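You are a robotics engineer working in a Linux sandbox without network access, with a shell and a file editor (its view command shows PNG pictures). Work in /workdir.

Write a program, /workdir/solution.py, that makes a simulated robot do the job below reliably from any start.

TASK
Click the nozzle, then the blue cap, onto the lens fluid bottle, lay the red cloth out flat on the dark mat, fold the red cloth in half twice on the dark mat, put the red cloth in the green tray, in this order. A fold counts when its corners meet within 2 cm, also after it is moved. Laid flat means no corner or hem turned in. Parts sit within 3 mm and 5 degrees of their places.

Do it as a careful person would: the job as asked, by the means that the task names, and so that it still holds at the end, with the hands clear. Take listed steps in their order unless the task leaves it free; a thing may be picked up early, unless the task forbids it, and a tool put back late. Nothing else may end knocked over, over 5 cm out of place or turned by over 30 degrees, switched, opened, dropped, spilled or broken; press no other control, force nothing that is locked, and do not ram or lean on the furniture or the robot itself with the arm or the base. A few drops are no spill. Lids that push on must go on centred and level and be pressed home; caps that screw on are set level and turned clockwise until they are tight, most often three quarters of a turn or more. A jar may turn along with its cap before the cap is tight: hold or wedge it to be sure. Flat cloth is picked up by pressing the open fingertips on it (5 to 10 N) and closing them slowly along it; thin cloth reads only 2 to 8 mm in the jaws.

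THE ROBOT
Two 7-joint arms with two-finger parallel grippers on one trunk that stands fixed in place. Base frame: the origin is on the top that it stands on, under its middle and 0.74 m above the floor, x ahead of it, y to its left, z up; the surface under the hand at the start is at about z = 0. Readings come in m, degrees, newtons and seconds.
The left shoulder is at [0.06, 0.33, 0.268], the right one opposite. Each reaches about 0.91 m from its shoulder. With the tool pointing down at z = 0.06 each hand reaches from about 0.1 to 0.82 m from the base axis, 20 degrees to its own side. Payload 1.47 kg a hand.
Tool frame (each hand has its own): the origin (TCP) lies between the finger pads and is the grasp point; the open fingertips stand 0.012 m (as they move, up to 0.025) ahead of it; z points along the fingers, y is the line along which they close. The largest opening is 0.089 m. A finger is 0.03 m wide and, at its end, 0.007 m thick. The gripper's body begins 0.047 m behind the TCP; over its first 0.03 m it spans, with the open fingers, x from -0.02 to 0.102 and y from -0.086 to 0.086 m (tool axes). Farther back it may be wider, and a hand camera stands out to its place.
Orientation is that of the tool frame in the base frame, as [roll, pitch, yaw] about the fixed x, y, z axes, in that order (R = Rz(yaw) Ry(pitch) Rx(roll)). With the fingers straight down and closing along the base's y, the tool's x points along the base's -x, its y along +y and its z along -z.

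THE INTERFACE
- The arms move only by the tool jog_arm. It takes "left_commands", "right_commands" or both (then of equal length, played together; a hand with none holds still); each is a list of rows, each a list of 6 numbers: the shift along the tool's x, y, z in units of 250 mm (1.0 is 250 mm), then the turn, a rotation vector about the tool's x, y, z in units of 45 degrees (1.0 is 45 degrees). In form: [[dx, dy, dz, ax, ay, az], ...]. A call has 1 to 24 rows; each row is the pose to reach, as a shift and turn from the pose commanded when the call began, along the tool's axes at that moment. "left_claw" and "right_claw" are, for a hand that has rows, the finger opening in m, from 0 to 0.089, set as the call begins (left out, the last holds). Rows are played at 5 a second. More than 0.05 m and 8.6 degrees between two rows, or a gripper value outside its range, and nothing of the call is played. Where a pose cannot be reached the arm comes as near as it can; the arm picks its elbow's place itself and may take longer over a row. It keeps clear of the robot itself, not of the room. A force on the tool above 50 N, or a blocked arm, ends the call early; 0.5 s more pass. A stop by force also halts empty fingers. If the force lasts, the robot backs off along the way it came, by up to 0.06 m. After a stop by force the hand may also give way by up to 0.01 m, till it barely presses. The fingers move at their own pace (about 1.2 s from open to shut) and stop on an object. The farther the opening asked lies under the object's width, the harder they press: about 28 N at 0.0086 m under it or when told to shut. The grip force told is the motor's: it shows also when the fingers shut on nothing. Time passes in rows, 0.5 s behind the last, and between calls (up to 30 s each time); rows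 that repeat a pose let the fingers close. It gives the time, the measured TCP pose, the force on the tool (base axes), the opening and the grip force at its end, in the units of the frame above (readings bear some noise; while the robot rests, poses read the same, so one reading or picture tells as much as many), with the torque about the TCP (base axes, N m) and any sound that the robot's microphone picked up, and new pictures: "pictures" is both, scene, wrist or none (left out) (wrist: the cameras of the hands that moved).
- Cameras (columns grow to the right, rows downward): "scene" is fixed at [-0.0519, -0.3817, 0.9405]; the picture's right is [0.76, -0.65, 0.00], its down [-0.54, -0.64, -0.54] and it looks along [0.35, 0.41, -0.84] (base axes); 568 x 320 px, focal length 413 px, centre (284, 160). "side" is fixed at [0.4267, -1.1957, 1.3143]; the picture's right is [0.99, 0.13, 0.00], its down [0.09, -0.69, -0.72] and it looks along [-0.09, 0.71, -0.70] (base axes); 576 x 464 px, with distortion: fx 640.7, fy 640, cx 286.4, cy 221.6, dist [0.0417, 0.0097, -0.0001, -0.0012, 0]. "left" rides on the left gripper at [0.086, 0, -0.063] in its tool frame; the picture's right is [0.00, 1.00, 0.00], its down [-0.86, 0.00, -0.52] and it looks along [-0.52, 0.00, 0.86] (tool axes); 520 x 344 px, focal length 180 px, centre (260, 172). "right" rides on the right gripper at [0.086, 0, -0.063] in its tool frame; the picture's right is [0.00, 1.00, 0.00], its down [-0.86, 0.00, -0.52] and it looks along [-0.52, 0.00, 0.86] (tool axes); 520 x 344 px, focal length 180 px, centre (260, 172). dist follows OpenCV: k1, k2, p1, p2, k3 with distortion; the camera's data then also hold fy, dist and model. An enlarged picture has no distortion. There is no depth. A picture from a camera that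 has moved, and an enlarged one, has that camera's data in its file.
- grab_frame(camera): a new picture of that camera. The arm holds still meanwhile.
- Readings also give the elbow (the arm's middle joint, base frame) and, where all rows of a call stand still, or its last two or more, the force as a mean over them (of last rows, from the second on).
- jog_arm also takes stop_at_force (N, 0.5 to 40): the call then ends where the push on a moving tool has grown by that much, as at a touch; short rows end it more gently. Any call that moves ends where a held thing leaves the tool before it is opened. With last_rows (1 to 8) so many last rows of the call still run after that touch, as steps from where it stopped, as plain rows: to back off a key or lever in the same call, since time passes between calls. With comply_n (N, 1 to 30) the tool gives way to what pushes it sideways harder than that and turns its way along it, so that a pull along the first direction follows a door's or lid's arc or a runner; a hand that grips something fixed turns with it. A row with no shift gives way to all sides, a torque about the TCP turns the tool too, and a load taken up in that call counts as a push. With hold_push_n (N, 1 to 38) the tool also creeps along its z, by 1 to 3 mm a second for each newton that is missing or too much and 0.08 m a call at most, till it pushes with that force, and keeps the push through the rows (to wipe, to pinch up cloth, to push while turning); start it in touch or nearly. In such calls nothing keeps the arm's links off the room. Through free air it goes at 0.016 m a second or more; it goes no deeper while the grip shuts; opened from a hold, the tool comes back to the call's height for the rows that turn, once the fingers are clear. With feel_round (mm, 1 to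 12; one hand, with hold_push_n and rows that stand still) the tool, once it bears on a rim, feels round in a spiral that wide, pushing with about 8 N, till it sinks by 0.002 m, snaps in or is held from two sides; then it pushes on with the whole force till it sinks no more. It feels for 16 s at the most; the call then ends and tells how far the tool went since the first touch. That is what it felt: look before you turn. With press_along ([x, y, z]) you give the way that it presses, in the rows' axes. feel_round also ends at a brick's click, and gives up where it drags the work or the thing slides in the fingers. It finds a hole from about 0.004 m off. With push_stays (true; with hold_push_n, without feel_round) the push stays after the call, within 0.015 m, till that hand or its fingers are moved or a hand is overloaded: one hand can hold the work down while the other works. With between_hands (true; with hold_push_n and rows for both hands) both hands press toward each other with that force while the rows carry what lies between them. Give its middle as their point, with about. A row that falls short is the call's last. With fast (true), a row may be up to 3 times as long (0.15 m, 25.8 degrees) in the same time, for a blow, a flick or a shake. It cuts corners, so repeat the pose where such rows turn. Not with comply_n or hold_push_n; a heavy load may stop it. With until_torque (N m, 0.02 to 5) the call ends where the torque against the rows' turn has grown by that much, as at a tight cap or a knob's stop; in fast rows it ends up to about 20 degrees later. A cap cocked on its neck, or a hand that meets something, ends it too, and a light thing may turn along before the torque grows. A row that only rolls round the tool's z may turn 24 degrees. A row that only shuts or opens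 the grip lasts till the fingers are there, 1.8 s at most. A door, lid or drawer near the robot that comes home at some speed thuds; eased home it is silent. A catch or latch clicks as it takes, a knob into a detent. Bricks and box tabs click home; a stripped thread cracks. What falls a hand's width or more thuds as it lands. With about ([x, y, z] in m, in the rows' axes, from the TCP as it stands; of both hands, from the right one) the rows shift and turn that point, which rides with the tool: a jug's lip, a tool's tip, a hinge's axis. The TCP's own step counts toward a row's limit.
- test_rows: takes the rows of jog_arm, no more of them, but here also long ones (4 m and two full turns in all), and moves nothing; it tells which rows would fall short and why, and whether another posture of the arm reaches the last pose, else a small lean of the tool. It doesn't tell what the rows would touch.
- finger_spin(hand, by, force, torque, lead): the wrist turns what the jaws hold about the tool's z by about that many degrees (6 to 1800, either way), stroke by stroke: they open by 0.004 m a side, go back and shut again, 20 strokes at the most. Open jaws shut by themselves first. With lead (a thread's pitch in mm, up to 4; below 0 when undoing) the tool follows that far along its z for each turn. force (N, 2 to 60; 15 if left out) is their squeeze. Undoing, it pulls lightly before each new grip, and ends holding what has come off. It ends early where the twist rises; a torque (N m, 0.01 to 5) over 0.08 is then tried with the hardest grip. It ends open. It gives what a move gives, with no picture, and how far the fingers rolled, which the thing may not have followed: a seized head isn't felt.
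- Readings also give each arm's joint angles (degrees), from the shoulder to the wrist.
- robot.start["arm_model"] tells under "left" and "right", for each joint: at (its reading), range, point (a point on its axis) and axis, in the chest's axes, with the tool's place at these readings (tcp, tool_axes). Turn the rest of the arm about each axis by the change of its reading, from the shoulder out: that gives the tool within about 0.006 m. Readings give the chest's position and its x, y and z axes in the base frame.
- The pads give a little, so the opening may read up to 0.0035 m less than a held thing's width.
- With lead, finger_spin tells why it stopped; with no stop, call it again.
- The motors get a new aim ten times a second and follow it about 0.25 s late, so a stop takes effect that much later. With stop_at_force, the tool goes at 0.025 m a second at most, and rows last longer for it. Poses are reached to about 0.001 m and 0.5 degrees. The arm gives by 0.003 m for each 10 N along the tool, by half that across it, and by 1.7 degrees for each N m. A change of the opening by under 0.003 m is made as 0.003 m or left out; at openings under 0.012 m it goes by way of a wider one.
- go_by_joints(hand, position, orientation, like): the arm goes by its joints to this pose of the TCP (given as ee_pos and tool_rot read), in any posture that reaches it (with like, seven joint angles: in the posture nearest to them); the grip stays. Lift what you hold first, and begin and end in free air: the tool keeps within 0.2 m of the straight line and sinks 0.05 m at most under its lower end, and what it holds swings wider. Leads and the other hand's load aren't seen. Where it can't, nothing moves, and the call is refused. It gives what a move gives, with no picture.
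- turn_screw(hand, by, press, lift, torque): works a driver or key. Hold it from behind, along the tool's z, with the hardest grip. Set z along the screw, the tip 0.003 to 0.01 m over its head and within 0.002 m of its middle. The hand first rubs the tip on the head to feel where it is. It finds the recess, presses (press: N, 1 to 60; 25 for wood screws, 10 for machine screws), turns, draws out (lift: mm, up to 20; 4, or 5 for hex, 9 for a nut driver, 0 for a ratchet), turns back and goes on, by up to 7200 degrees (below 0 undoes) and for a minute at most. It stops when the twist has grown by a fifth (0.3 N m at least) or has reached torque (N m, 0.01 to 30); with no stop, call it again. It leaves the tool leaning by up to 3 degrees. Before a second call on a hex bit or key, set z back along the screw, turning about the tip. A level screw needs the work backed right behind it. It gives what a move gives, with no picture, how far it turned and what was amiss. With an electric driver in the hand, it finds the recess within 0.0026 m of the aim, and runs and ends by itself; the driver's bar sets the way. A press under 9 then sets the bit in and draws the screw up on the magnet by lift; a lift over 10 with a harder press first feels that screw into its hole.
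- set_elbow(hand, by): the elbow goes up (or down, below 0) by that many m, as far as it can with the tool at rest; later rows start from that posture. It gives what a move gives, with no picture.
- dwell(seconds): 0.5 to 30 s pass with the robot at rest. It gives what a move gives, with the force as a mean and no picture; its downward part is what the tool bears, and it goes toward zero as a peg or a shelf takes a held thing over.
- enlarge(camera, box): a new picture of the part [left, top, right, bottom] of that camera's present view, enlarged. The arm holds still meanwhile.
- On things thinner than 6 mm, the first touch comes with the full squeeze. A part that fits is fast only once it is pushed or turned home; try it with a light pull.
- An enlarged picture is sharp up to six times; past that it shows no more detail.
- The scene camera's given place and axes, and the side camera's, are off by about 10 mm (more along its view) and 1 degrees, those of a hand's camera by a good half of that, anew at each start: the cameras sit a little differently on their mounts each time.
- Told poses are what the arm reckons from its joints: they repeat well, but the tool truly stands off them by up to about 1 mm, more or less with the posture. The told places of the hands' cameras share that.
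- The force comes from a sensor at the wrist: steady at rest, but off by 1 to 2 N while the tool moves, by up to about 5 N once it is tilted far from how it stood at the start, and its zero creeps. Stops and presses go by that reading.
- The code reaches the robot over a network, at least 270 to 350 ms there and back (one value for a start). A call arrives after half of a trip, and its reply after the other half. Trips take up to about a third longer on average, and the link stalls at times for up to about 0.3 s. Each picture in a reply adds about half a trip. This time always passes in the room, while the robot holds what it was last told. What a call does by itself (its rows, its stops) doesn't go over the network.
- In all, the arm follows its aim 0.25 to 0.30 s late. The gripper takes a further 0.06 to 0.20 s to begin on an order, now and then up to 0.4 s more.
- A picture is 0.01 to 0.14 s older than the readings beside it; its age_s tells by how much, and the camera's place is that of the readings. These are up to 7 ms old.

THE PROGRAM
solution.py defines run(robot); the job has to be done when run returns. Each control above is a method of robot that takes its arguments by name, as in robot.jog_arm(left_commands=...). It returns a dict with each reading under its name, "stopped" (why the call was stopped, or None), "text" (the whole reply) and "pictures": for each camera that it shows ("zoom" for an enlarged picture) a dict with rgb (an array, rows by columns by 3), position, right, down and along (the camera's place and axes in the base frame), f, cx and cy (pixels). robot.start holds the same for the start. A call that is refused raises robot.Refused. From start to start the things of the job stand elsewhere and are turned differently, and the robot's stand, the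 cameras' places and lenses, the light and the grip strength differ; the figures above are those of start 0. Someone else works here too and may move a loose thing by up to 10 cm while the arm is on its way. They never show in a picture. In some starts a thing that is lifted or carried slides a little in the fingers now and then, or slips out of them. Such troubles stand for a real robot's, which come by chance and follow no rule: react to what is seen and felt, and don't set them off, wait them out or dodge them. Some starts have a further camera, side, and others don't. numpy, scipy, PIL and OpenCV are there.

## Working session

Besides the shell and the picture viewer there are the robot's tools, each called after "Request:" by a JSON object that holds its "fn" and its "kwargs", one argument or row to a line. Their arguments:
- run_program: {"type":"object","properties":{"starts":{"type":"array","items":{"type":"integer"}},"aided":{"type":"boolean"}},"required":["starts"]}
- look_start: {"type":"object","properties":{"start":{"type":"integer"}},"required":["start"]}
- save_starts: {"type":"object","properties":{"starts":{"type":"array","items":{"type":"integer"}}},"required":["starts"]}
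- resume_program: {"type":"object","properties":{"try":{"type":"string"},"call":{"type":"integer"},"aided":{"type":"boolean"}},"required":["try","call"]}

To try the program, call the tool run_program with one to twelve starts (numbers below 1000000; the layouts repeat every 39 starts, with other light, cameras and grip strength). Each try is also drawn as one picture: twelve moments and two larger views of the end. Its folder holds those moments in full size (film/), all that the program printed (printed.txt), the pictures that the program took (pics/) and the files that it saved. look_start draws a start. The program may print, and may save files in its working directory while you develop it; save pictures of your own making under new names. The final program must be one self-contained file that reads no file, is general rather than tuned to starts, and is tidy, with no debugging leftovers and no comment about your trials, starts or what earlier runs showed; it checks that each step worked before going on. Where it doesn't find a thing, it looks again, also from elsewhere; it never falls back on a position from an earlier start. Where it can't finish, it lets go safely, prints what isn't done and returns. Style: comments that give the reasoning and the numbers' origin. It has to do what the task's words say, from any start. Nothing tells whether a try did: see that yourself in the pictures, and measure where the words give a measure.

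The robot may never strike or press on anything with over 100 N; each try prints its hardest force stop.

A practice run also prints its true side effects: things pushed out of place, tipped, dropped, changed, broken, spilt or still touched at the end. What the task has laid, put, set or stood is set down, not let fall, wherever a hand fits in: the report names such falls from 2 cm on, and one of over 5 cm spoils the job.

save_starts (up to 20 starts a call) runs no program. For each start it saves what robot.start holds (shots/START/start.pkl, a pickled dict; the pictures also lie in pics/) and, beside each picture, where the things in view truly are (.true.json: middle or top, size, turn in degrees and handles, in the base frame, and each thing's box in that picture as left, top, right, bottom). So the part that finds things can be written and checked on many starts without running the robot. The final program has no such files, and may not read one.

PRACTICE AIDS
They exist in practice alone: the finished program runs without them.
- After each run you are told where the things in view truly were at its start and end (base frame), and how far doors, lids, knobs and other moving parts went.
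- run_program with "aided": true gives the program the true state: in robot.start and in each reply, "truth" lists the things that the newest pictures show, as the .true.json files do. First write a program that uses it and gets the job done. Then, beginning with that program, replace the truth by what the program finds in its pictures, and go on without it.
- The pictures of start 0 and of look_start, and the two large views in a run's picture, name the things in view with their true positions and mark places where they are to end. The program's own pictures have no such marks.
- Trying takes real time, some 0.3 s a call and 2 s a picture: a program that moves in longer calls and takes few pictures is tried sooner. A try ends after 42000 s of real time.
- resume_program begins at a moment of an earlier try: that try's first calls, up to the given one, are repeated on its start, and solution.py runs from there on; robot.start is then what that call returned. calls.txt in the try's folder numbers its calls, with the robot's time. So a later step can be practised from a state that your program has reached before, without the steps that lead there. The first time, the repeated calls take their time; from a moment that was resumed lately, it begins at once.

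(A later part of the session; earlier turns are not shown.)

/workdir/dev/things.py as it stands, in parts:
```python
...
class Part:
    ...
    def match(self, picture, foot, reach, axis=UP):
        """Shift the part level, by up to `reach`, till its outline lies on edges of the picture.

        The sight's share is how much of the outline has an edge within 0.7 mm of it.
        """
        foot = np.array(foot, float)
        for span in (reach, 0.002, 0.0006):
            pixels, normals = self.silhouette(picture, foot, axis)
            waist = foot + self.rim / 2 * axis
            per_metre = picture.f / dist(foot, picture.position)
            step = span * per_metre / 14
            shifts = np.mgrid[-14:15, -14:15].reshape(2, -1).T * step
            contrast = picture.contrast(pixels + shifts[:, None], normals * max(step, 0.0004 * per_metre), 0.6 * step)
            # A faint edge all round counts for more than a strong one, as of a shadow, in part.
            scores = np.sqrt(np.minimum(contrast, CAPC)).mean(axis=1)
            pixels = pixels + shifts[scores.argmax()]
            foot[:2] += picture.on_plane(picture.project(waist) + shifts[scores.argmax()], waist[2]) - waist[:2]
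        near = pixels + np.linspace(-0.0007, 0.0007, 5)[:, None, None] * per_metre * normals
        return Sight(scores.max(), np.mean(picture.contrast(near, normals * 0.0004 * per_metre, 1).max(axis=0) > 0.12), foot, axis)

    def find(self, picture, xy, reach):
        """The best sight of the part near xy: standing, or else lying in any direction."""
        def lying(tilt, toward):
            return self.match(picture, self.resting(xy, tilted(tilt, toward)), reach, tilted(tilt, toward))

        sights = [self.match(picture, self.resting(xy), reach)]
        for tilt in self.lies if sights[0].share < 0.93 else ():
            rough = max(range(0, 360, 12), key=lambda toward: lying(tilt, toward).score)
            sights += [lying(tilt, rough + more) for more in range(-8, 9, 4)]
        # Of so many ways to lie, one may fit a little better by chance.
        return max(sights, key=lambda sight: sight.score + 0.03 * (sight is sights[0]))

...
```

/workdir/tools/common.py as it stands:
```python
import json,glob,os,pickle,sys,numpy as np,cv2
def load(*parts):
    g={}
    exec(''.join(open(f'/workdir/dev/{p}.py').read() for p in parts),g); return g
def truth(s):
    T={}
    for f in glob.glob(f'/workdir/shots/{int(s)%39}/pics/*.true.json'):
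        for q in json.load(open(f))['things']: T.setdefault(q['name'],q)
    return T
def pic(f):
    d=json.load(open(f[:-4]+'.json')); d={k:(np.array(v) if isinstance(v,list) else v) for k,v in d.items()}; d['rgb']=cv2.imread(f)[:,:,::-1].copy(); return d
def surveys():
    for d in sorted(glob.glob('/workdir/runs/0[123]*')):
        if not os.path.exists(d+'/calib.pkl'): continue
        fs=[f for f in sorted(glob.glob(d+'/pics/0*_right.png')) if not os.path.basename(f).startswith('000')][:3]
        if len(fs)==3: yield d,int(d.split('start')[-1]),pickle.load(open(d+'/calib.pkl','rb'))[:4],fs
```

```bash
cd /workdir && cat dev/devtools.py dev/aid.py dev/aid2.py dev/aid3.py dev/r13.py dev/r8.py; cat /tmp/q9.py
```

```text
# ---------------------------------------------------------------- dev only
import time, json, pickle, traceback
np.set_printoptions(precision=4, suppress=True, linewidth=200)
_LOG=open('log.txt','w'); _T0=time.time()
def LOG(*a): print(*a,file=_LOG,flush=True)
def extra(r):
    return ' / '.join(l for l in r['text'].split('\n') if not l.startswith(('time','left_','right_','chest')) and 'joints allow' not in l)
class Spy:
    """wraps robot: logs each call, keeps truth"""
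    def __init__(s,robot):
        s._r=robot; s.start=robot.start; s.Refused=robot.Refused; s.truth={}; s.n=0; s._t(robot.start)
    def _t(s,r):
        for t in r.get('truth') or []: s.truth[t['name']]=t
    def __getattr__(s,name):
        f=getattr(s._r,name)
        def g(**kw):
            r=f(**kw); s._t(r); s.n+=1
            if name in ('jog_arm','go_by_joints','dwell','set_elbow'):
                hs=[h for h in HANDS if h+'_commands' in kw or kw.get('hand')==h] or HANDS
                o={k:v for k,v in kw.items() if not k.endswith('commands') and k not in ('like','orientation','position')}
                LOG(f"  #{s.n} {name} t{r['time']} real{time.time()-_T0:.0f}",o,*[f"| {h[0]} n{len(kw.get(h+'_commands',[]))} {r[h+'_ee_pos']} F{r[h+'_contact_force']} w{r[h+'_grip_width']} g{r[h+'_grasp_force']} J{[round(j) for j in r[h+'_joint angles']]}" for h in hs],extra(r)[:260])
            return r
        return g
def truecloth(a,tag=''):
    a.note(a.robot.grab_frame(camera='scene')) if 'red cloth' not in a.robot.truth or tag!='nopic' else None
    t=a.robot.truth['red cloth']; LOG(tag,'CLOTH',t['own_corners'],'open',t['lies_open'],'top',t['top_z']); return np.array(t['own_corners'])
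def project(pic,P):
    d=np.asarray(P,float)-pic['position']; z=d@pic['along']
    return np.stack([pic['cx']+pic['f']*(d@pic['right'])/z, pic['cy']+pic['f']*(d@pic['down'])/z],-1)
def snap(a,cam,P=None,zoom=1,name=None):
    pic=a.note(a.robot.grab_frame(camera=cam))['pictures'][cam]
    if P is not None:
        u,v=project(pic,P); H,W=pic['rgb'].shape[:2]; w,h=W/zoom,H/zoom
        l=np.clip(u-w/2,0,W-w); t=np.clip(v-h/2,0,H-h)
        pic=a.robot.enlarge(camera=cam,box=[int(l),int(t),int(l+w),int(t+h)])['pictures']['zoom']
    if name: cv2.imwrite(f'v_{name}.png',pic['rgb'][:,:,::-1])
    return pic
def variant(robot):
    return int(abs(robot.start['right_ee_pos'][0]*1e4+robot.start['left_ee_pos'][1]*1e4))

class Var:
    def __init__(s): s.rng=np.random.default_rng(0); s.now={}
    def pick(s,name,opts):
        v=opts[int(s.rng.integers(len(opts)))]; s.now[name]=v; LOG('PICK',name,v); return v
V=Var(); DATA=[]; COUNT=[0]
def spread_of(C): return max(dist(a,b) for a in C for b in C)
def truth(w,tag,shot=False):
    b=w.bench; pic=b.note(b.robot.grab_frame(camera='scene'))['pictures']['scene']; t=b.robot.truth['red cloth']; C=np.array(t['own_corners'])
    if shot:
        u,v=project(pic,(C.mean(0)+b.aim['right'].p)/2); l=np.clip(u-130,0,568-260); tp=np.clip(v-73,0,320-146)
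        z=b.robot.enlarge(camera='scene',box=[int(l),int(tp),int(l+260),int(tp+146)])['pictures']['zoom']; cv2.imwrite(f's_{COUNT[0]:02d}_{tag}.jpg',z['rgb'][:,:,::-1])
    LOG('TRUTH',tag,C.tolist(),'open',t['lies_open'],'top',t['top_z'],'d',[round(dist(C[i],C[j])*1000) for i,j in ((0,1),(1,2),(2,3),(3,0),(0,2),(1,3))]); return C
def keep(w,hand,tag):
    b=w.bench; pic=b.picture(hand); DATA.append(dict(tag=tag,n=COUNT[0],pic=pic.data,mount=b.mounts[hand],truth=b.robot.truth['red cloth'],hand=hand,aim={h:(p.p,p.yaw,p.lean) for h,p in b.aim.items()}))
def label(w,sh,pic,hand,tag):
    b=w.bench; t=b.robot.truth['red cloth']; C=np.array(t['own_corners']); COUNT[0]+=1
    for tip in sh.tips:
        d=np.linalg.norm(C[:,:2]-tip.xy,axis=1); tip.k=int(np.argmin(d)) if d.min()<0.011 else None; tip.high=tip.k is not None and C[tip.k,2]>0.004
    LOG('LOOK',COUNT[0],tag,'call',b.robot.n,'t',b.reading['time'],'area %.3f'%(sh.area/SIDE**2),'open',t['lies_open'],'top',t['top_z'],'sides',(sh.sides*1000).round(),'miss',(sh.missing*1000).round(),'d',[round(dist(C[i],C[j])*1000) for i,j in ((0,1),(1,2),(2,3),(3,0),(0,2),(1,3))],[(tp.k,round(tp.angle)) for tp in sh.tips])
    DATA.append(dict(tag=tag,n=COUNT[0],pic=pic.data,mount=b.mounts[hand],truth=t,mid=sh.middle)); pickle.dump(DATA,open('data.pkl','wb'))
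    im=np.ascontiguousarray(np.clip(sh.plan.rgb,0,255).astype(np.uint8)[::-1,:,::-1]); w=V; w.im=im; w.plan=sh.plan; w.name=f'v_{COUNT[0]:02d}{tag}.jpg'; sh.C=C
    for q in C: x,y=sh.plan.cell(q[:2]).astype(int); cv2.circle(im,(x,len(im)-1-y),3,(0,255,255),-1)
    cv2.putText(im,'%.2f'%t['lies_open'],(420,40),0,1.1,(255,255,255),2); cv2.imwrite(w.name,im)
def mark(w,pts,note=''):
    w=V
    for p in pts: x,y=w.plan.cell(p).astype(int); cv2.circle(w.im,(x,len(w.im)-1-y),8,(255,255,0),2)
    cv2.putText(w.im,note,(10,505),0,1.1,(255,255,255),2); cv2.imwrite(w.name,w.im)
def setup(robot):
    b=Bench(Spy(robot)); T=b.robot.truth; V.rng=np.random.default_rng(variant(robot)); pics=[]
    b.park('left')
    for h,xy,z,yaw in (('right',(0.36,0.0),0.36,-80),('right',(0.26,-0.03),0.40,10),('right',(0.28,0.03),0.42,100),('left',(0.38,0.18),0.45,0),('left',(0.36,0.12),0.36,-100),('left',(0.38,0.25),0.40,90)):
        pics.append((h,b.look(h,xy,z,yaw).data))
    mat=find_mat([Picture(p) for _,p in pics]); b.mounts,mat,res,_=calibrate(pics,mat); r=b.room
    r.mat=mat; r.tray=Rectangle(T['green tray']['centre'][:2],T['green tray']['yaw'],(0.222,0.222)); r.things['bottle']=np.array(T['lens fluid bottle']['centre'][:2]); r.things['cloth']=np.array(T['red cloth']['centre'][:2])
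    b.parking['left']=Pose((0.26,max(0.48,mat.middle[1]+0.36)),0.28,10)
    pickle.dump((b.mounts,mat.middle,mat.yaw,mat.size),open('calib.pkl','wb')); return b
ORDER=[None]
def true_now(w):
    b=w.bench; b.note(b.robot.grab_frame(camera='scene')); return b.robot.truth['red cloth']
def sort_corners(w,sh,poses):
    u=heading(bearing(poses)); e=-left_of(u); C=sh.C[:,:2]-midpoint(poses)
    if np.ptp(C@u)>0.2: ORDER[0]=sorted(range(4),key=lambda k:(C[k]@u<0,C[k]@e<0)); ORDER[1:]=[1]   # frontL backL frontR backR
    else:
        bottom=(ORDER[0][0],ORDER[0][2]); ORDER[0]=sorted(range(4),key=lambda k:(C[k]@e<0,(k not in bottom)==(C[k]@e>0))); ORDER[1:]=[2]  # outer front, inner front, ...
    LOG('OFF before',ORDER[1],'e',(C[ORDER[0]]@e*1000).round().tolist(),'u',(C[ORDER[0]]@u*1000).round().tolist())
def offsets(w,tag,way):
    t=true_now(w); C=np.array(t['own_corners'])[ORDER[0]]; b=w.bench; P=C[:,:2]-(b.aim['right'].xy if tag in('edge','in','left') else midpoint(b.aim))
    sp=spread_of(C) if ORDER[1]==2 else max(dist(C[0],C[1]),dist(C[2],C[3]))
    LOG('OFF',tag,ORDER[1],'e',(P@way*1000).round().tolist(),'u',(P@left_of(way)*1000).round().tolist(),'z',(C[:,2]*1000).round().tolist(),'top',t['top_z'],'spread',round(sp*1000))
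FIRST=[None]
def first_pairs(w,sh,pairs):
    if FIRST[0] is None or w.room.mat.outside(sh.middle)<0: return pairs
    a=min(sh.tips,key=lambda t:dist(t.xy,sh.C[3,:2])); LOG('C3',round(a.angle),round(a.chance,2)); a.chance=max(a.chance,0.5); n=len(sh.line)
    A=min(sh.tips,key=lambda t:dist(t.xy,sh.C[2,:2]+(0.012,0)))
    B=max([t for t in sh.tips if (t.index-a.index)%n<150] ,key=lambda t:t.xy[1])
    def hem(L):
        k=next((k for k in range(140) if dist(sh.line[(a.index+k)%n],a.xy)>L),100); t=Tip(sh,(a.index+k)%n); t.k='h'; t.angle=180; return t
    o={'A':[A],'B':[B],'C':[hem(L) for L in (0.17,0.15,0.19)]}
    order=[FIRST[0]]+[k for k in 'CAB' if k!=FIRST[0]]; out=[]
    for k in order:
        for t in o[k]:
            if t is not a: t.k=k; out.append((9-len(out),a,t))
    return out

NAMES={'bottle':'lens fluid bottle','nozzle':'white dropper nozzle','blue cap':'blue dropper cap'}
def tr(b,name):
    t=b.robot.truth.get(name); return t and (t['centre'],t['yaw'],t['tilt'])
SEEN=[]; DROPS={}
def saw(w,part,tag,close,sight):
    b=w.bench; t=b.robot.truth.get(NAMES[part.name]); n=len(SEEN); foot,share,axis=sight.foot,sight.share,sight.axis
    c=foot+axis*(0.037 if part.name=='bottle' else part.height/2)
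    e=(c-t['centre'])*1000 if t else np.zeros(3); R=b.measured('right').R
    LOG('SAW',n,part.name,tag,'z%.2f'%close.position[2],'share %.2f %.2f'%(share,sight.score),'err',e.round(1),'axis',round(np.degrees(np.arccos(axis[2]))),round(azimuth(axis)),'true',t and t['tilt'])
    SEEN.append(dict(part=part.name,tag=tag,pic=close.data,mount=b.mounts['right'],truth=t,foot=foot,axis=axis,pose=(b.measured('right').p,R)))
    im=np.ascontiguousarray(close.rgb[:,:,::-1])
    for p in part.silhouette(close,foot,axis)[0][::3]: cv2.circle(im,tuple(np.rint(p).astype(int).tolist()),1,(0,0,255),-1)
    cv2.imwrite(f'a_{n:03d}{tag}{share:.2f}.jpg',im)
def check(w,tag):
    b=w.bench; T=b.robot.truth
    if not T: LOG('CHECK',tag,'snaps',b.snaps); return
    b.note(b.robot.grab_frame(camera='right'))
    B=np.array(T[NAMES['bottle']]['centre'])*(1,1,0)
    LOG('CHECK',tag,'snaps',b.snaps,'B',B[:2],T[NAMES['bottle']]['tilt'],*[(((T[NAMES[n]]['centre']-B)*1000).round().tolist(),T[NAMES[n]]['tilt']) for n in ('nozzle','blue cap') if NAMES[n] in T])
def drop(w,part):
    """test only: let the part fall on the way"""
    if not DROPS.get(part.name): return
    DROPS[part.name]-=1; b=w.bench; rs=np.random.RandomState(variant(b.robot)+DROPS[part.name]+len(part.name)); a=b.aim['right']
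    B=b.room.things['bottle']; xy=B+unit(np.array([.27,.03])-B)*.1
    b.move({'right':within_reach('right',a.but(xy=xy,z=.14,lean=heading(a.yaw)*rs.uniform(25,50)))}); b.stay(['right'],claw=.045); LOG('DROPPED')
def run(robot):
    b=Bench(Spy(robot)); out=[]; DROPS.update({'nozzle':1,'blue cap':1})
    try:
        b.survey(); a=Assembler(b)
        for part in (NOZZLE,CAP): a.fit(part); check(a,'DONE'); out.append(part.name)
        b.park('right')
    except (Failed,robot.Refused) as e: LOG('EXC',repr(e)[:300]); out.append('EXC')
    except Exception: LOG('EXC',traceback.format_exc()); out.append('BUG')
    print(*out,b.snaps); pickle.dump(SEEN,open('seen.pkl','wb'))
def run(robot):
    global DEEP
    b=setup(robot); fl=Flattener(b); fo=Folder(b); LOG('PLACE',fl.place); DEEP=V.pick('deep',(0.032,0.045)); out=[]; FIRST[0]=V.pick('first','ABC')
    for cycle in range(CYCLES):
        if time.time()-_T0>LIMIT: break
        try:
            n0=COUNT[0]; sh=fl.lay_flat(); LOG('STAGE flat',COUNT[0]-n0); out.append('flat%d'%(COUNT[0]-n0))
            closed=fo.fold_once(sh)
            if closed is None: LOG('STAGE fold1 none'); out.append('none1'); fl.fetch(fl.view(tag='x')); continue
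            sh=fo.view(tag='strip'); LOG('STAGE fold1')
            if not (0.115<sh.sides.min() and np.sort(sh.sides)[1]<0.17 and np.sort(sh.sides)[2]>0.26): out.append('badstrip'); continue
            front=fo.fold_again(sh,closed)
            if front is None: LOG('STAGE fold2 none'); out.append('none2'); continue
            sh=fo.view(tag='packet'); LOG('STAGE fold2 spread %.0f'%(1000*spread_of(sh.C))); out.append('P%.0f'%(1000*spread_of(sh.C)))
            if sh.sides.max()>0.19: continue
            ok=fo.to_tray(sh,front)
            sh=fo.view(tag='tray'); T=b.robot.truth['green tray']; LOG('STAGE tray',ok,'spread %.0f'%(1000*spread_of(sh.C)),'traymoved %.3f'%dist(T['centre'][:2],b.room.tray.middle)); out.append('T%.0f'%(1000*spread_of(sh.C)))
            b.room.tray=Rectangle(T['centre'][:2],T['yaw'],(0.222,0.222))
        except (Failed,robot.Refused) as e: LOG('EXC',repr(e)[:300]); out.append('EXC'); break
        except Exception: LOG('EXC',traceback.format_exc()); out.append('BUG'); break
    print(*out)
CYCLES=2; LIMIT=800; ROUNDS=9; LAYS=2
import sys,time; sys.path.insert(0,'/workdir/tools')
from common import *
g=load('motion','vision','space','things'); g['LOG']=lambda *a:0; globals().update(g)
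np.set_printoptions(precision=2,suppress=True,linewidth=200)
PP={p.name:p for p in (BOTTLE,NOZZLE,CAP)}; rs=np.random.RandomState(0)
D=[]
for f in sorted(glob.glob('/workdir/runs/036*/seen.pkl'))+sorted(glob.glob('/workdir/runs/035*/seen.pkl')):
    cnt={}
    for i,d in enumerate(pickle.load(open(f,'rb'))):
        if d['tag']=='held' or not d['truth']: continue
        d['true']=dist(d['foot'][:2],d['truth']['centre'][:2])<.025 and (d['part']=='bottle' or d['truth']['centre'][2]<.02) and not(d['part']=='bottle' and d['truth']['tilt']>5)
        k=(d['part'],round(d['truth']['tilt']/20),d['pic']['position'][2]>.3,d['true']); cnt[k]=cnt.get(k,0)+1
        if cnt[k]<=(1 if d['truth']['tilt']<5 and d['true'] else 3): d['id']=(f.split('/')[3],i); D.append(d)
print(len(D))
for c in [float(a) for a in sys.argv[1:]]:
    g['CAPC']=c; bad=[]; T={}; F=[]
    for d in D:
        p,R=d['pose']; P=Picture({**d['pic'],'position':p+R@CAMERA_IN_TOOL},d['mount']); part=PP[d['part']]
        xy=np.array(d['truth']['centre'][:2])+rs.uniform(-.004,.004,2) if d['true'] else d['foot'][:2]
        s=part.find(P,xy,.012)
        if not d['true']: F.append(s.share); continue
        e=dist((s.foot+s.axis*part.height/2)[:2],d['truth']['centre'][:2]); t=np.degrees(np.arccos(s.axis[2])); tt=d['truth']['tilt']%180
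        T.setdefault(d['part'],[]).append(s.share)
        if e>.004 or abs(t-tt)>10: bad.append((d['id'],d['part'],round(e*1000),round(t),tt,round(s.share,2)))
    print(c,{k:np.sort(v)[:6] for k,v in T.items()},'false',np.sort(F)[-8:]); print(bad,flush=True)
```

```bash
cd /workdir && python3 - <<'E'
s=open('dev/things.py').read()
s=s.replace("np.minimum(contrast, CAPC)","np.minimum(contrast, 0.3)").replace("for tilt in self.lies if sights[0].share < 0.93 else ():","for tilt in self.lies:")
open('dev/things.py','w').write(s)
E
time python3 /tmp/q9.py 0.3
```

```text
235
0.3 {'bottle': array([0.62, 0.69, 0.76, 0.77, 0.78, 0.78]), 'blue cap': array([1., 1., 1., 1., 1., 1.]), 'nozzle': array([0.9 , 0.9 , 0.91, 0.91, 0.92, 0.93])} false [0.56 0.63 0.68 1.   1.   1.   1.   1.  ]
[]
real	1m48.065s
user	1m51.180s
sys	0m2.191s
```

```bash
cd /workdir && cat dev/clothsee.py dev/cloth.py
```

```text
SIDE = 0.29     # the cloth is a square of this side


class Tip:
    """A point where the cloth's outline turns outward sharply."""

    def __init__(self, shape, index):
        line, count = shape.line, len(shape.line)
        self.index = index
        fits = []
        for way in (1, -1):
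            arm = line[(index + way * np.arange(3, 15)) % count]
            middle = arm.mean(axis=0)
            axis = np.linalg.svd(arm - middle)[2][0]
            fits.append((middle, axis * np.sign(axis @ (arm[-1] - arm[0]))))
        (p, a), (q, b) = fits
        self.arms = (a, b)
        self.angle = float(np.degrees(np.arccos(np.clip(a @ b, -1, 1))))
        self.inward = unit(a + b + 0.01 * left_of(a - b))
        self.xy = line[index]
        apex = p + a * np.linalg.lstsq(np.c_[a, -b], q - p, rcond=None)[0][0]
        if dist(apex, self.xy) < 0.005:
            self.xy = apex
        # The odds of a true corner lying flat fall with the sheen and with the angle's distance from
        # a right one (a logistic fit on tips whose kind was known).
        odds = np.exp(-2.7 - min(abs(self.angle - 88), 40) / 19) / (self.sheen(shape) + 0.005)
        self.chance = odds / (1 + odds)

    def sheen(self, shape):
        """How pale the rim is near the tip: a fold shines where it turns down, a hem doesn't."""
        near = (self.index + np.arange(-14, 15)) % len(shape.line)
        inward = np.array([unit(left_of(shape.line[(k + 2) % len(shape.line)] - shape.line[k - 2])) for k in near])
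        # Cuts across the outline, from 4 mm outside to 10 mm inside.
        rgb = shape.plan.sample(shape.line[near, None] + np.linspace(-0.004, 0.01, 15)[:, None] * inward[:, None]) + 1
        pale = rgb[..., 1:].mean(axis=-1)
        rim = pale[:, 3:10].max(axis=1) - np.maximum(pale[:, 0], pale[:, -3:].mean(axis=1))
        body = (pale / rgb[..., 0])[:, 7:]
        return np.maximum(rim, 0).mean() / np.median(rgb[:, -4:, 0]) + np.clip(body - np.percentile(body, 20), 0, 1).mean()


class Shape:
    """The cloth as one picture shows it from above."""

    def __init__(self, plan, mask):
        self.plan, self.mask = plan, mask
        self.area = mask.sum() * plan.step ** 2
        self.middle = plan.place(np.argwhere(mask).mean(axis=0)[::-1])
        raw = ndimage.gaussian_filter1d(plan.place(outline(mask)), 1.2, axis=0, mode="wrap")
        if cv2.contourArea(raw.astype(np.float32), oriented=True) < 0:
            raw = raw[::-1]
        raw = np.vstack([raw, raw[:1]])
        run = np.r_[0, np.cumsum(np.linalg.norm(np.diff(raw, axis=0), axis=1))]
        # The outline runs counterclockwise with a point every 2 mm.
        self.line = np.stack([np.interp(np.arange(0, run[-1], 0.002), run, raw[:, k]) for k in (0, 1)], axis=1)
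        ahead, behind = np.roll(self.line, -7, axis=0) - self.line, self.line - np.roll(self.line, 7, axis=0)
        turn = np.degrees(np.arctan2(behind[:, 0] * ahead[:, 1] - behind[:, 1] * ahead[:, 0],
                                     np.sum(behind * ahead, axis=1)))
        peaks = (turn > 35) & (turn == ndimage.maximum_filter1d(turn, 15, mode="wrap"))
        self.tips = [Tip(self, index) for index in np.flatnonzero(peaks)]
        self.whole = not (cv2.dilate(mask.astype(np.uint8), disc(4)) & ~plan.seen).any()
        self.corners = self.fit_corners()
        self.sides = np.linalg.norm(np.roll(self.corners, -1, axis=0) - self.corners, axis=1)
        self.missing = np.array([-self.depth(corner) for corner in self.corners])

    def fit_corners(self):
        """Counterclockwise corners of the four straight lines that follow the outline best."""
        box = Rectangle.around(self.line).corners()
        corners = box
        for _ in range(2):
            along = np.roll(corners, -1, axis=0) - corners
            length = np.maximum(np.linalg.norm(along, axis=1), 1e-6)
            offset = self.line[:, None] - corners
            share = np.sum(offset * along, axis=2) / length ** 2
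            away = np.abs(offset[..., 0] * along[:, 1] - offset[..., 1] * along[:, 0]) / length
            fits = []
            for side in range(4):
                points = self.line[(away.argmin(axis=1) == side) & (np.abs(share[:, side] - 0.5) < 0.4)]
                if len(points) < 10:
                    return box
                fits.append(cv2.fitLine((points * 1000).astype(np.float32), cv2.DIST_HUBER, 1.0, 0.01, 0.01)[:, 0])
            corners = np.array([(a[2:] + a[:2] * np.linalg.lstsq(np.c_[a[:2], -b[:2]], b[2:] - a[2:], rcond=None)[0][0])
                                for a, b in zip(np.roll(fits, 1, axis=0), fits)], float) / 1000
            if np.abs(corners - box).max() > 0.05:
                return box
        return corners

    def lane(self, side, share):
        """The ends of a line right across the cloth, from the opposite side to a place along this one."""
        a, b, c, d = np.roll(self.corners, -side, axis=0)
        return d + (c - d) * share, a + (b - a) * share

    def span(self, start, end):
        """How far from `start` toward `end` the cloth begins and ends, in a band 4 mm wide."""
        way, offsets = unit(end - start), self.line - start
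        runs = (offsets @ way)[np.abs(offsets @ left_of(way)) < 0.002]
        return (runs.min(), runs.max()) if len(runs) else (0.0, 0.0)

    def roughness(self, start, end):
        """How much the cloth's shading varies along a line; ridges and loose hems raise it."""
        light = np.log(self.plan.sample(np.linspace(start, end, 30)[None])[0, :, 0] + 5)
        return float(np.abs(np.diff(ndimage.gaussian_filter1d(light, 1))).sum())

    def depth(self, xy):
        """How far inside the outline a point lies (below 0: outside)."""
        return cv2.pointPolygonTest((self.line * 1000).astype(np.float32), tuple(np.asarray(xy) * 1000.0), True) / 1000


def find_cloth(picture, around, reach=0.3, step=0.001, z=0.002):
    """The largest red patch near a place, or None."""
    plan = Plan(picture, np.asarray(around) - reach, np.asarray(around) + reach, step, z)
    rgb = cv2.GaussianBlur(plan.rgb, (0, 0), 0.7)
    red = redness(rgb) * plan.seen
    core = next(blobs(cv2.morphologyEx((red > 0.2).astype(np.uint8), cv2.MORPH_OPEN, disc(2))), None)
    if core is None or core.sum() * step ** 2 < 0.004:
        return None
    mask = red > 0.5 * np.median(red[core])
    # Where the cloth slopes away from the camera it shines pale pink, while the table is yellowish.
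    r, g, b = np.moveaxis(rgb, -1, 0)
    pink = (r - g - np.abs(g - b) > 0.06 * r) & (g > 1.2 * np.median(g[core])) & plan.seen
    mask |= pink & (ndimage.distance_transform_edt(~mask) * step < 0.008)
    mask = cv2.morphologyEx(mask.astype(np.uint8), cv2.MORPH_CLOSE, disc(2))
    return Shape(plan, ndimage.binary_fill_holes(next(m for m in blobs(mask) if (m & core).any())))

def midpoint(poses):
    return (poses["left"].xy + poses["right"].xy) / 2


def bearing(poses):
    """Azimuth of the line from the right hand to the left."""
    return azimuth(poses["left"].xy - poses["right"].xy)


def width(poses):
    return dist(poses["left"].xy, poses["right"].xy)


def carried(poses, middle, z, turn=0.0, wider=0.0):
    """Two hands moved as one body: turned about their middle, which goes to a new place."""
    spin = np.array([heading(turn), left_of(heading(turn))]).T
    offsets = {hand: spin @ (pose.xy - midpoint(poses)) for hand, pose in poses.items()}
    return {hand: Pose(middle + offsets[hand] + unit(offsets[hand]) * wider / 2, z, pose.yaw + turn, spin @ pose.lean)
            for hand, pose in poses.items()}


def upright(poses):
    return {hand: pose.but(lean=(0, 0)) for hand, pose in poses.items()}


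def eased(poses):
    """Two-hand poses, leant as far as the arms need to reach them and to keep clear of each other."""
    poses = {hand: within_reach(hand, pose) for hand, pose in poses.items()}
    right, left = poses["right"], body("left", poses["left"])
    # The mat lies before the left shoulder, so it is the right wrist that has to keep back.
    for lean in range(0, 25, 3):
        leant = right.but(lean=right.lean + heading(arm_azimuth("right", right.xy) + 25) * lean)
        leant = leant.but(xy=right.xy - FINGERTIP * (leant.R - right.R)[:2, 2])
        if gap(left, body("right", leant)) > 0.008:
            break
    return {"left": poses["left"], "right": leant}


def above(poses):
    """Where hands come to their grips and leave them: high over them, and two hands 6 cm farther apart."""
    if len(poses) == 2:
        return eased(carried(poses, midpoint(poses), CLEAR, wider=0.06))
    return {hand: within_reach(hand, pose.but(z=CLEAR)) for hand, pose in poses.items()}


def by_hand(steps):
    """A list of two-hand poses as two lists of poses."""
    steps = [eased(step) for step in steps]
    return {hand: [step[hand] for step in steps] for hand in HANDS}


def strain(poses):
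    """A small cost for leaning and for wrists far from the middle of their range, in m of room."""
    return sum(np.linalg.norm(pose.lean) / 5000 + abs(pose.yaw - arm_azimuth(hand, pose.xy)) / 100000
               for hand, pose in poses.items())


class ClothWork:
    """What all work on the cloth needs: seeing it, pinching it and letting it go."""

    def __init__(self, bench):
        self.bench, self.room = bench, bench.room

    def view(self, tag=""):
        """The cloth's shape, from above and enlarged."""
        bench, mat = self.bench, self.room.mat
        around = self.room.things["cloth"]
        for turn in (20, -25, 70, 0):
            hand = "right" if around[1] < mat.middle[1] - 0.24 else "left"
            yaw = arm_azimuth(hand, around) + (turn if hand == "left" else -turn)
            picture = bench.look(hand, around, 0.42, yaw)
            shape = find_cloth(picture, around, 0.4, 0.002)
            if shape is None:
                around = mat.middle if hand == "right" else mat.middle - (0.1, 0.45)
                continue
            around = self.room.things["cloth"] = shape.middle
            if shape.whole:
                break
        if shape is None:
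            raise Failed("the red cloth is nowhere in sight")
        picture = bench.close_up(hand, picture, at_height(shape.line, 0.002))
        shape = find_cloth(picture, shape.middle, 0.26) or shape
        label(self, shape, picture, hand, tag)  #DEV
        return shape

    def hover(self, poses):
        """Bring the hands over their grips, each from its outer side; a hand with none waits aside."""
        bench = self.bench
        for hand in HANDS:
            if hand not in poses or (hand == "right" and dist(bench.aim[hand].xy, poses.get("left", poses[hand]).xy) < 0.3):
                bench.park(hand)
        for hand, pose in sorted(above(poses).items()):
            bench.go(hand, pose)

    def set_on(self, poses, opening, thickness=0.012):
        """Set the fingertips, opened so far, on the cloth."""
        self.bench.move({hand: pose.but(z=0.05) for hand, pose in poses.items()}, claw=opening, rest=1)
        for hand, pose in poses.items():
            self.bench.touch(hand, pose, thickness)

    def pinch(self, poses):
        """Pinch up the top layer of cloth under each hand; returns the hands that hold it.

        A light push takes only the top layer. A hand that gets nothing tries once more: wider,
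        firmer and a little farther in.
        """
        self.hover(poses)
        empty = poses
        for opening, push, pre in ((0.045, 5, V.pick("pre", (0, 1))), (0.06, 9, 1)):
            self.set_on(empty, opening)
            if pre:
                self.bench.stay(empty, 2, hold_push_n=push)
            self.bench.stay(empty, 2, hold_push_n=push + 1, claw=0.0055)
            held = self.shut(empty)
            empty = {hand: pose.but(xy=pose.xy + 0.007 * unit(self.room.things["cloth"] - pose.xy))
                     for hand, pose in empty.items() if hand not in held}
            if not empty:
                break
        return self.holding(poses)

    def gather(self, poses, opening, draw, push=7.0):
        """Pinch up all layers under each hand; returns the hands that hold them.

        Under a firm push the fingers draw all layers in alike, till they stand as nested ridges.
        The rest of the way is shut off the table, where no layer can be pushed out underneath.
        """
        bench = self.bench
        self.hover(poses)
        self.set_on(poses, opening)
        bench.stay(poses, 3, hold_push_n=push)
        for gap_now in np.linspace(opening, opening - draw, 5)[1:]:
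            bench.move({hand: pose.but(z=bench.aim[hand].z) for hand, pose in poses.items()},
                       rest=1, hold_push_n=push, claw=gap_now)
        bench.shift(poses, up=V.pick("lift", (0.006, 0.009)), speed=0.05, rest=1)
        return self.shut(poses)

    def shut(self, hands):
        self.bench.stay(hands, claw=0.0)
        self.bench.shift(hands, up=0.02, speed=0.1, rest=1)
        LOG("PINCH", [(h, self.bench.opening(h), self.bench.reading[h + "_grasp_force"]) for h in hands])  #DEV
        return self.holding(hands)

    def holding(self, hands):
        # One layer of cloth reads about 1 mm in the jaws.
        return [hand for hand in hands if self.bench.opening(hand) > 0.0006]

    def unpinch(self, hands, way=(0.0, 0.0)):
        """Open under a light push, the rear finger standing still: that draws the ridge out flat again."""
        bench, goals = self.bench, {}
        bench.move({hand: bench.aim[hand].but(z=FINGERTIP + 0.004) for hand in hands}, speed=0.1)
        bench.stay(hands, 2, hold_push_n=5)
        for hand in hands:
            pose = bench.aim[hand]
            jaws = heading(pose.yaw + 90)
            goals[hand] = pose.but(xy=pose.xy + jaws * np.clip(0.04 * jaws @ way, -0.025, 0.025))
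        bench.move(goals, speed=0.03, rest=2, claw=0.055, hold_push_n=5)
        self.withdraw(hands)

    def withdraw(self, hands):
        self.bench.shift(hands, up=0.04, speed=0.1)
        self.bench.move(above({hand: self.bench.aim[hand] for hand in hands}), claw=OPEN)

    def grip_room(self, poses):
        """The least room that the hands have at these grips and on their way down to them."""
        room = self.room.margin(poses)
        return min(room, self.room.margin(above(poses)) + 0.005) if room > -0.01 else room

    def path_room(self, steps):
        """The least room that the hands, and the cloth that hangs between them, have along a path."""
        room = []
        for step in steps:
            line = np.linspace(step["left"].xy, step["right"].xy, 12)
            near = np.linalg.norm(line - self.room.things["bottle"], axis=1).min()
            room += [self.room.margin(eased(step)), near - 0.05 if step["left"].z < 0.35 else 1]
        return min(room)
```

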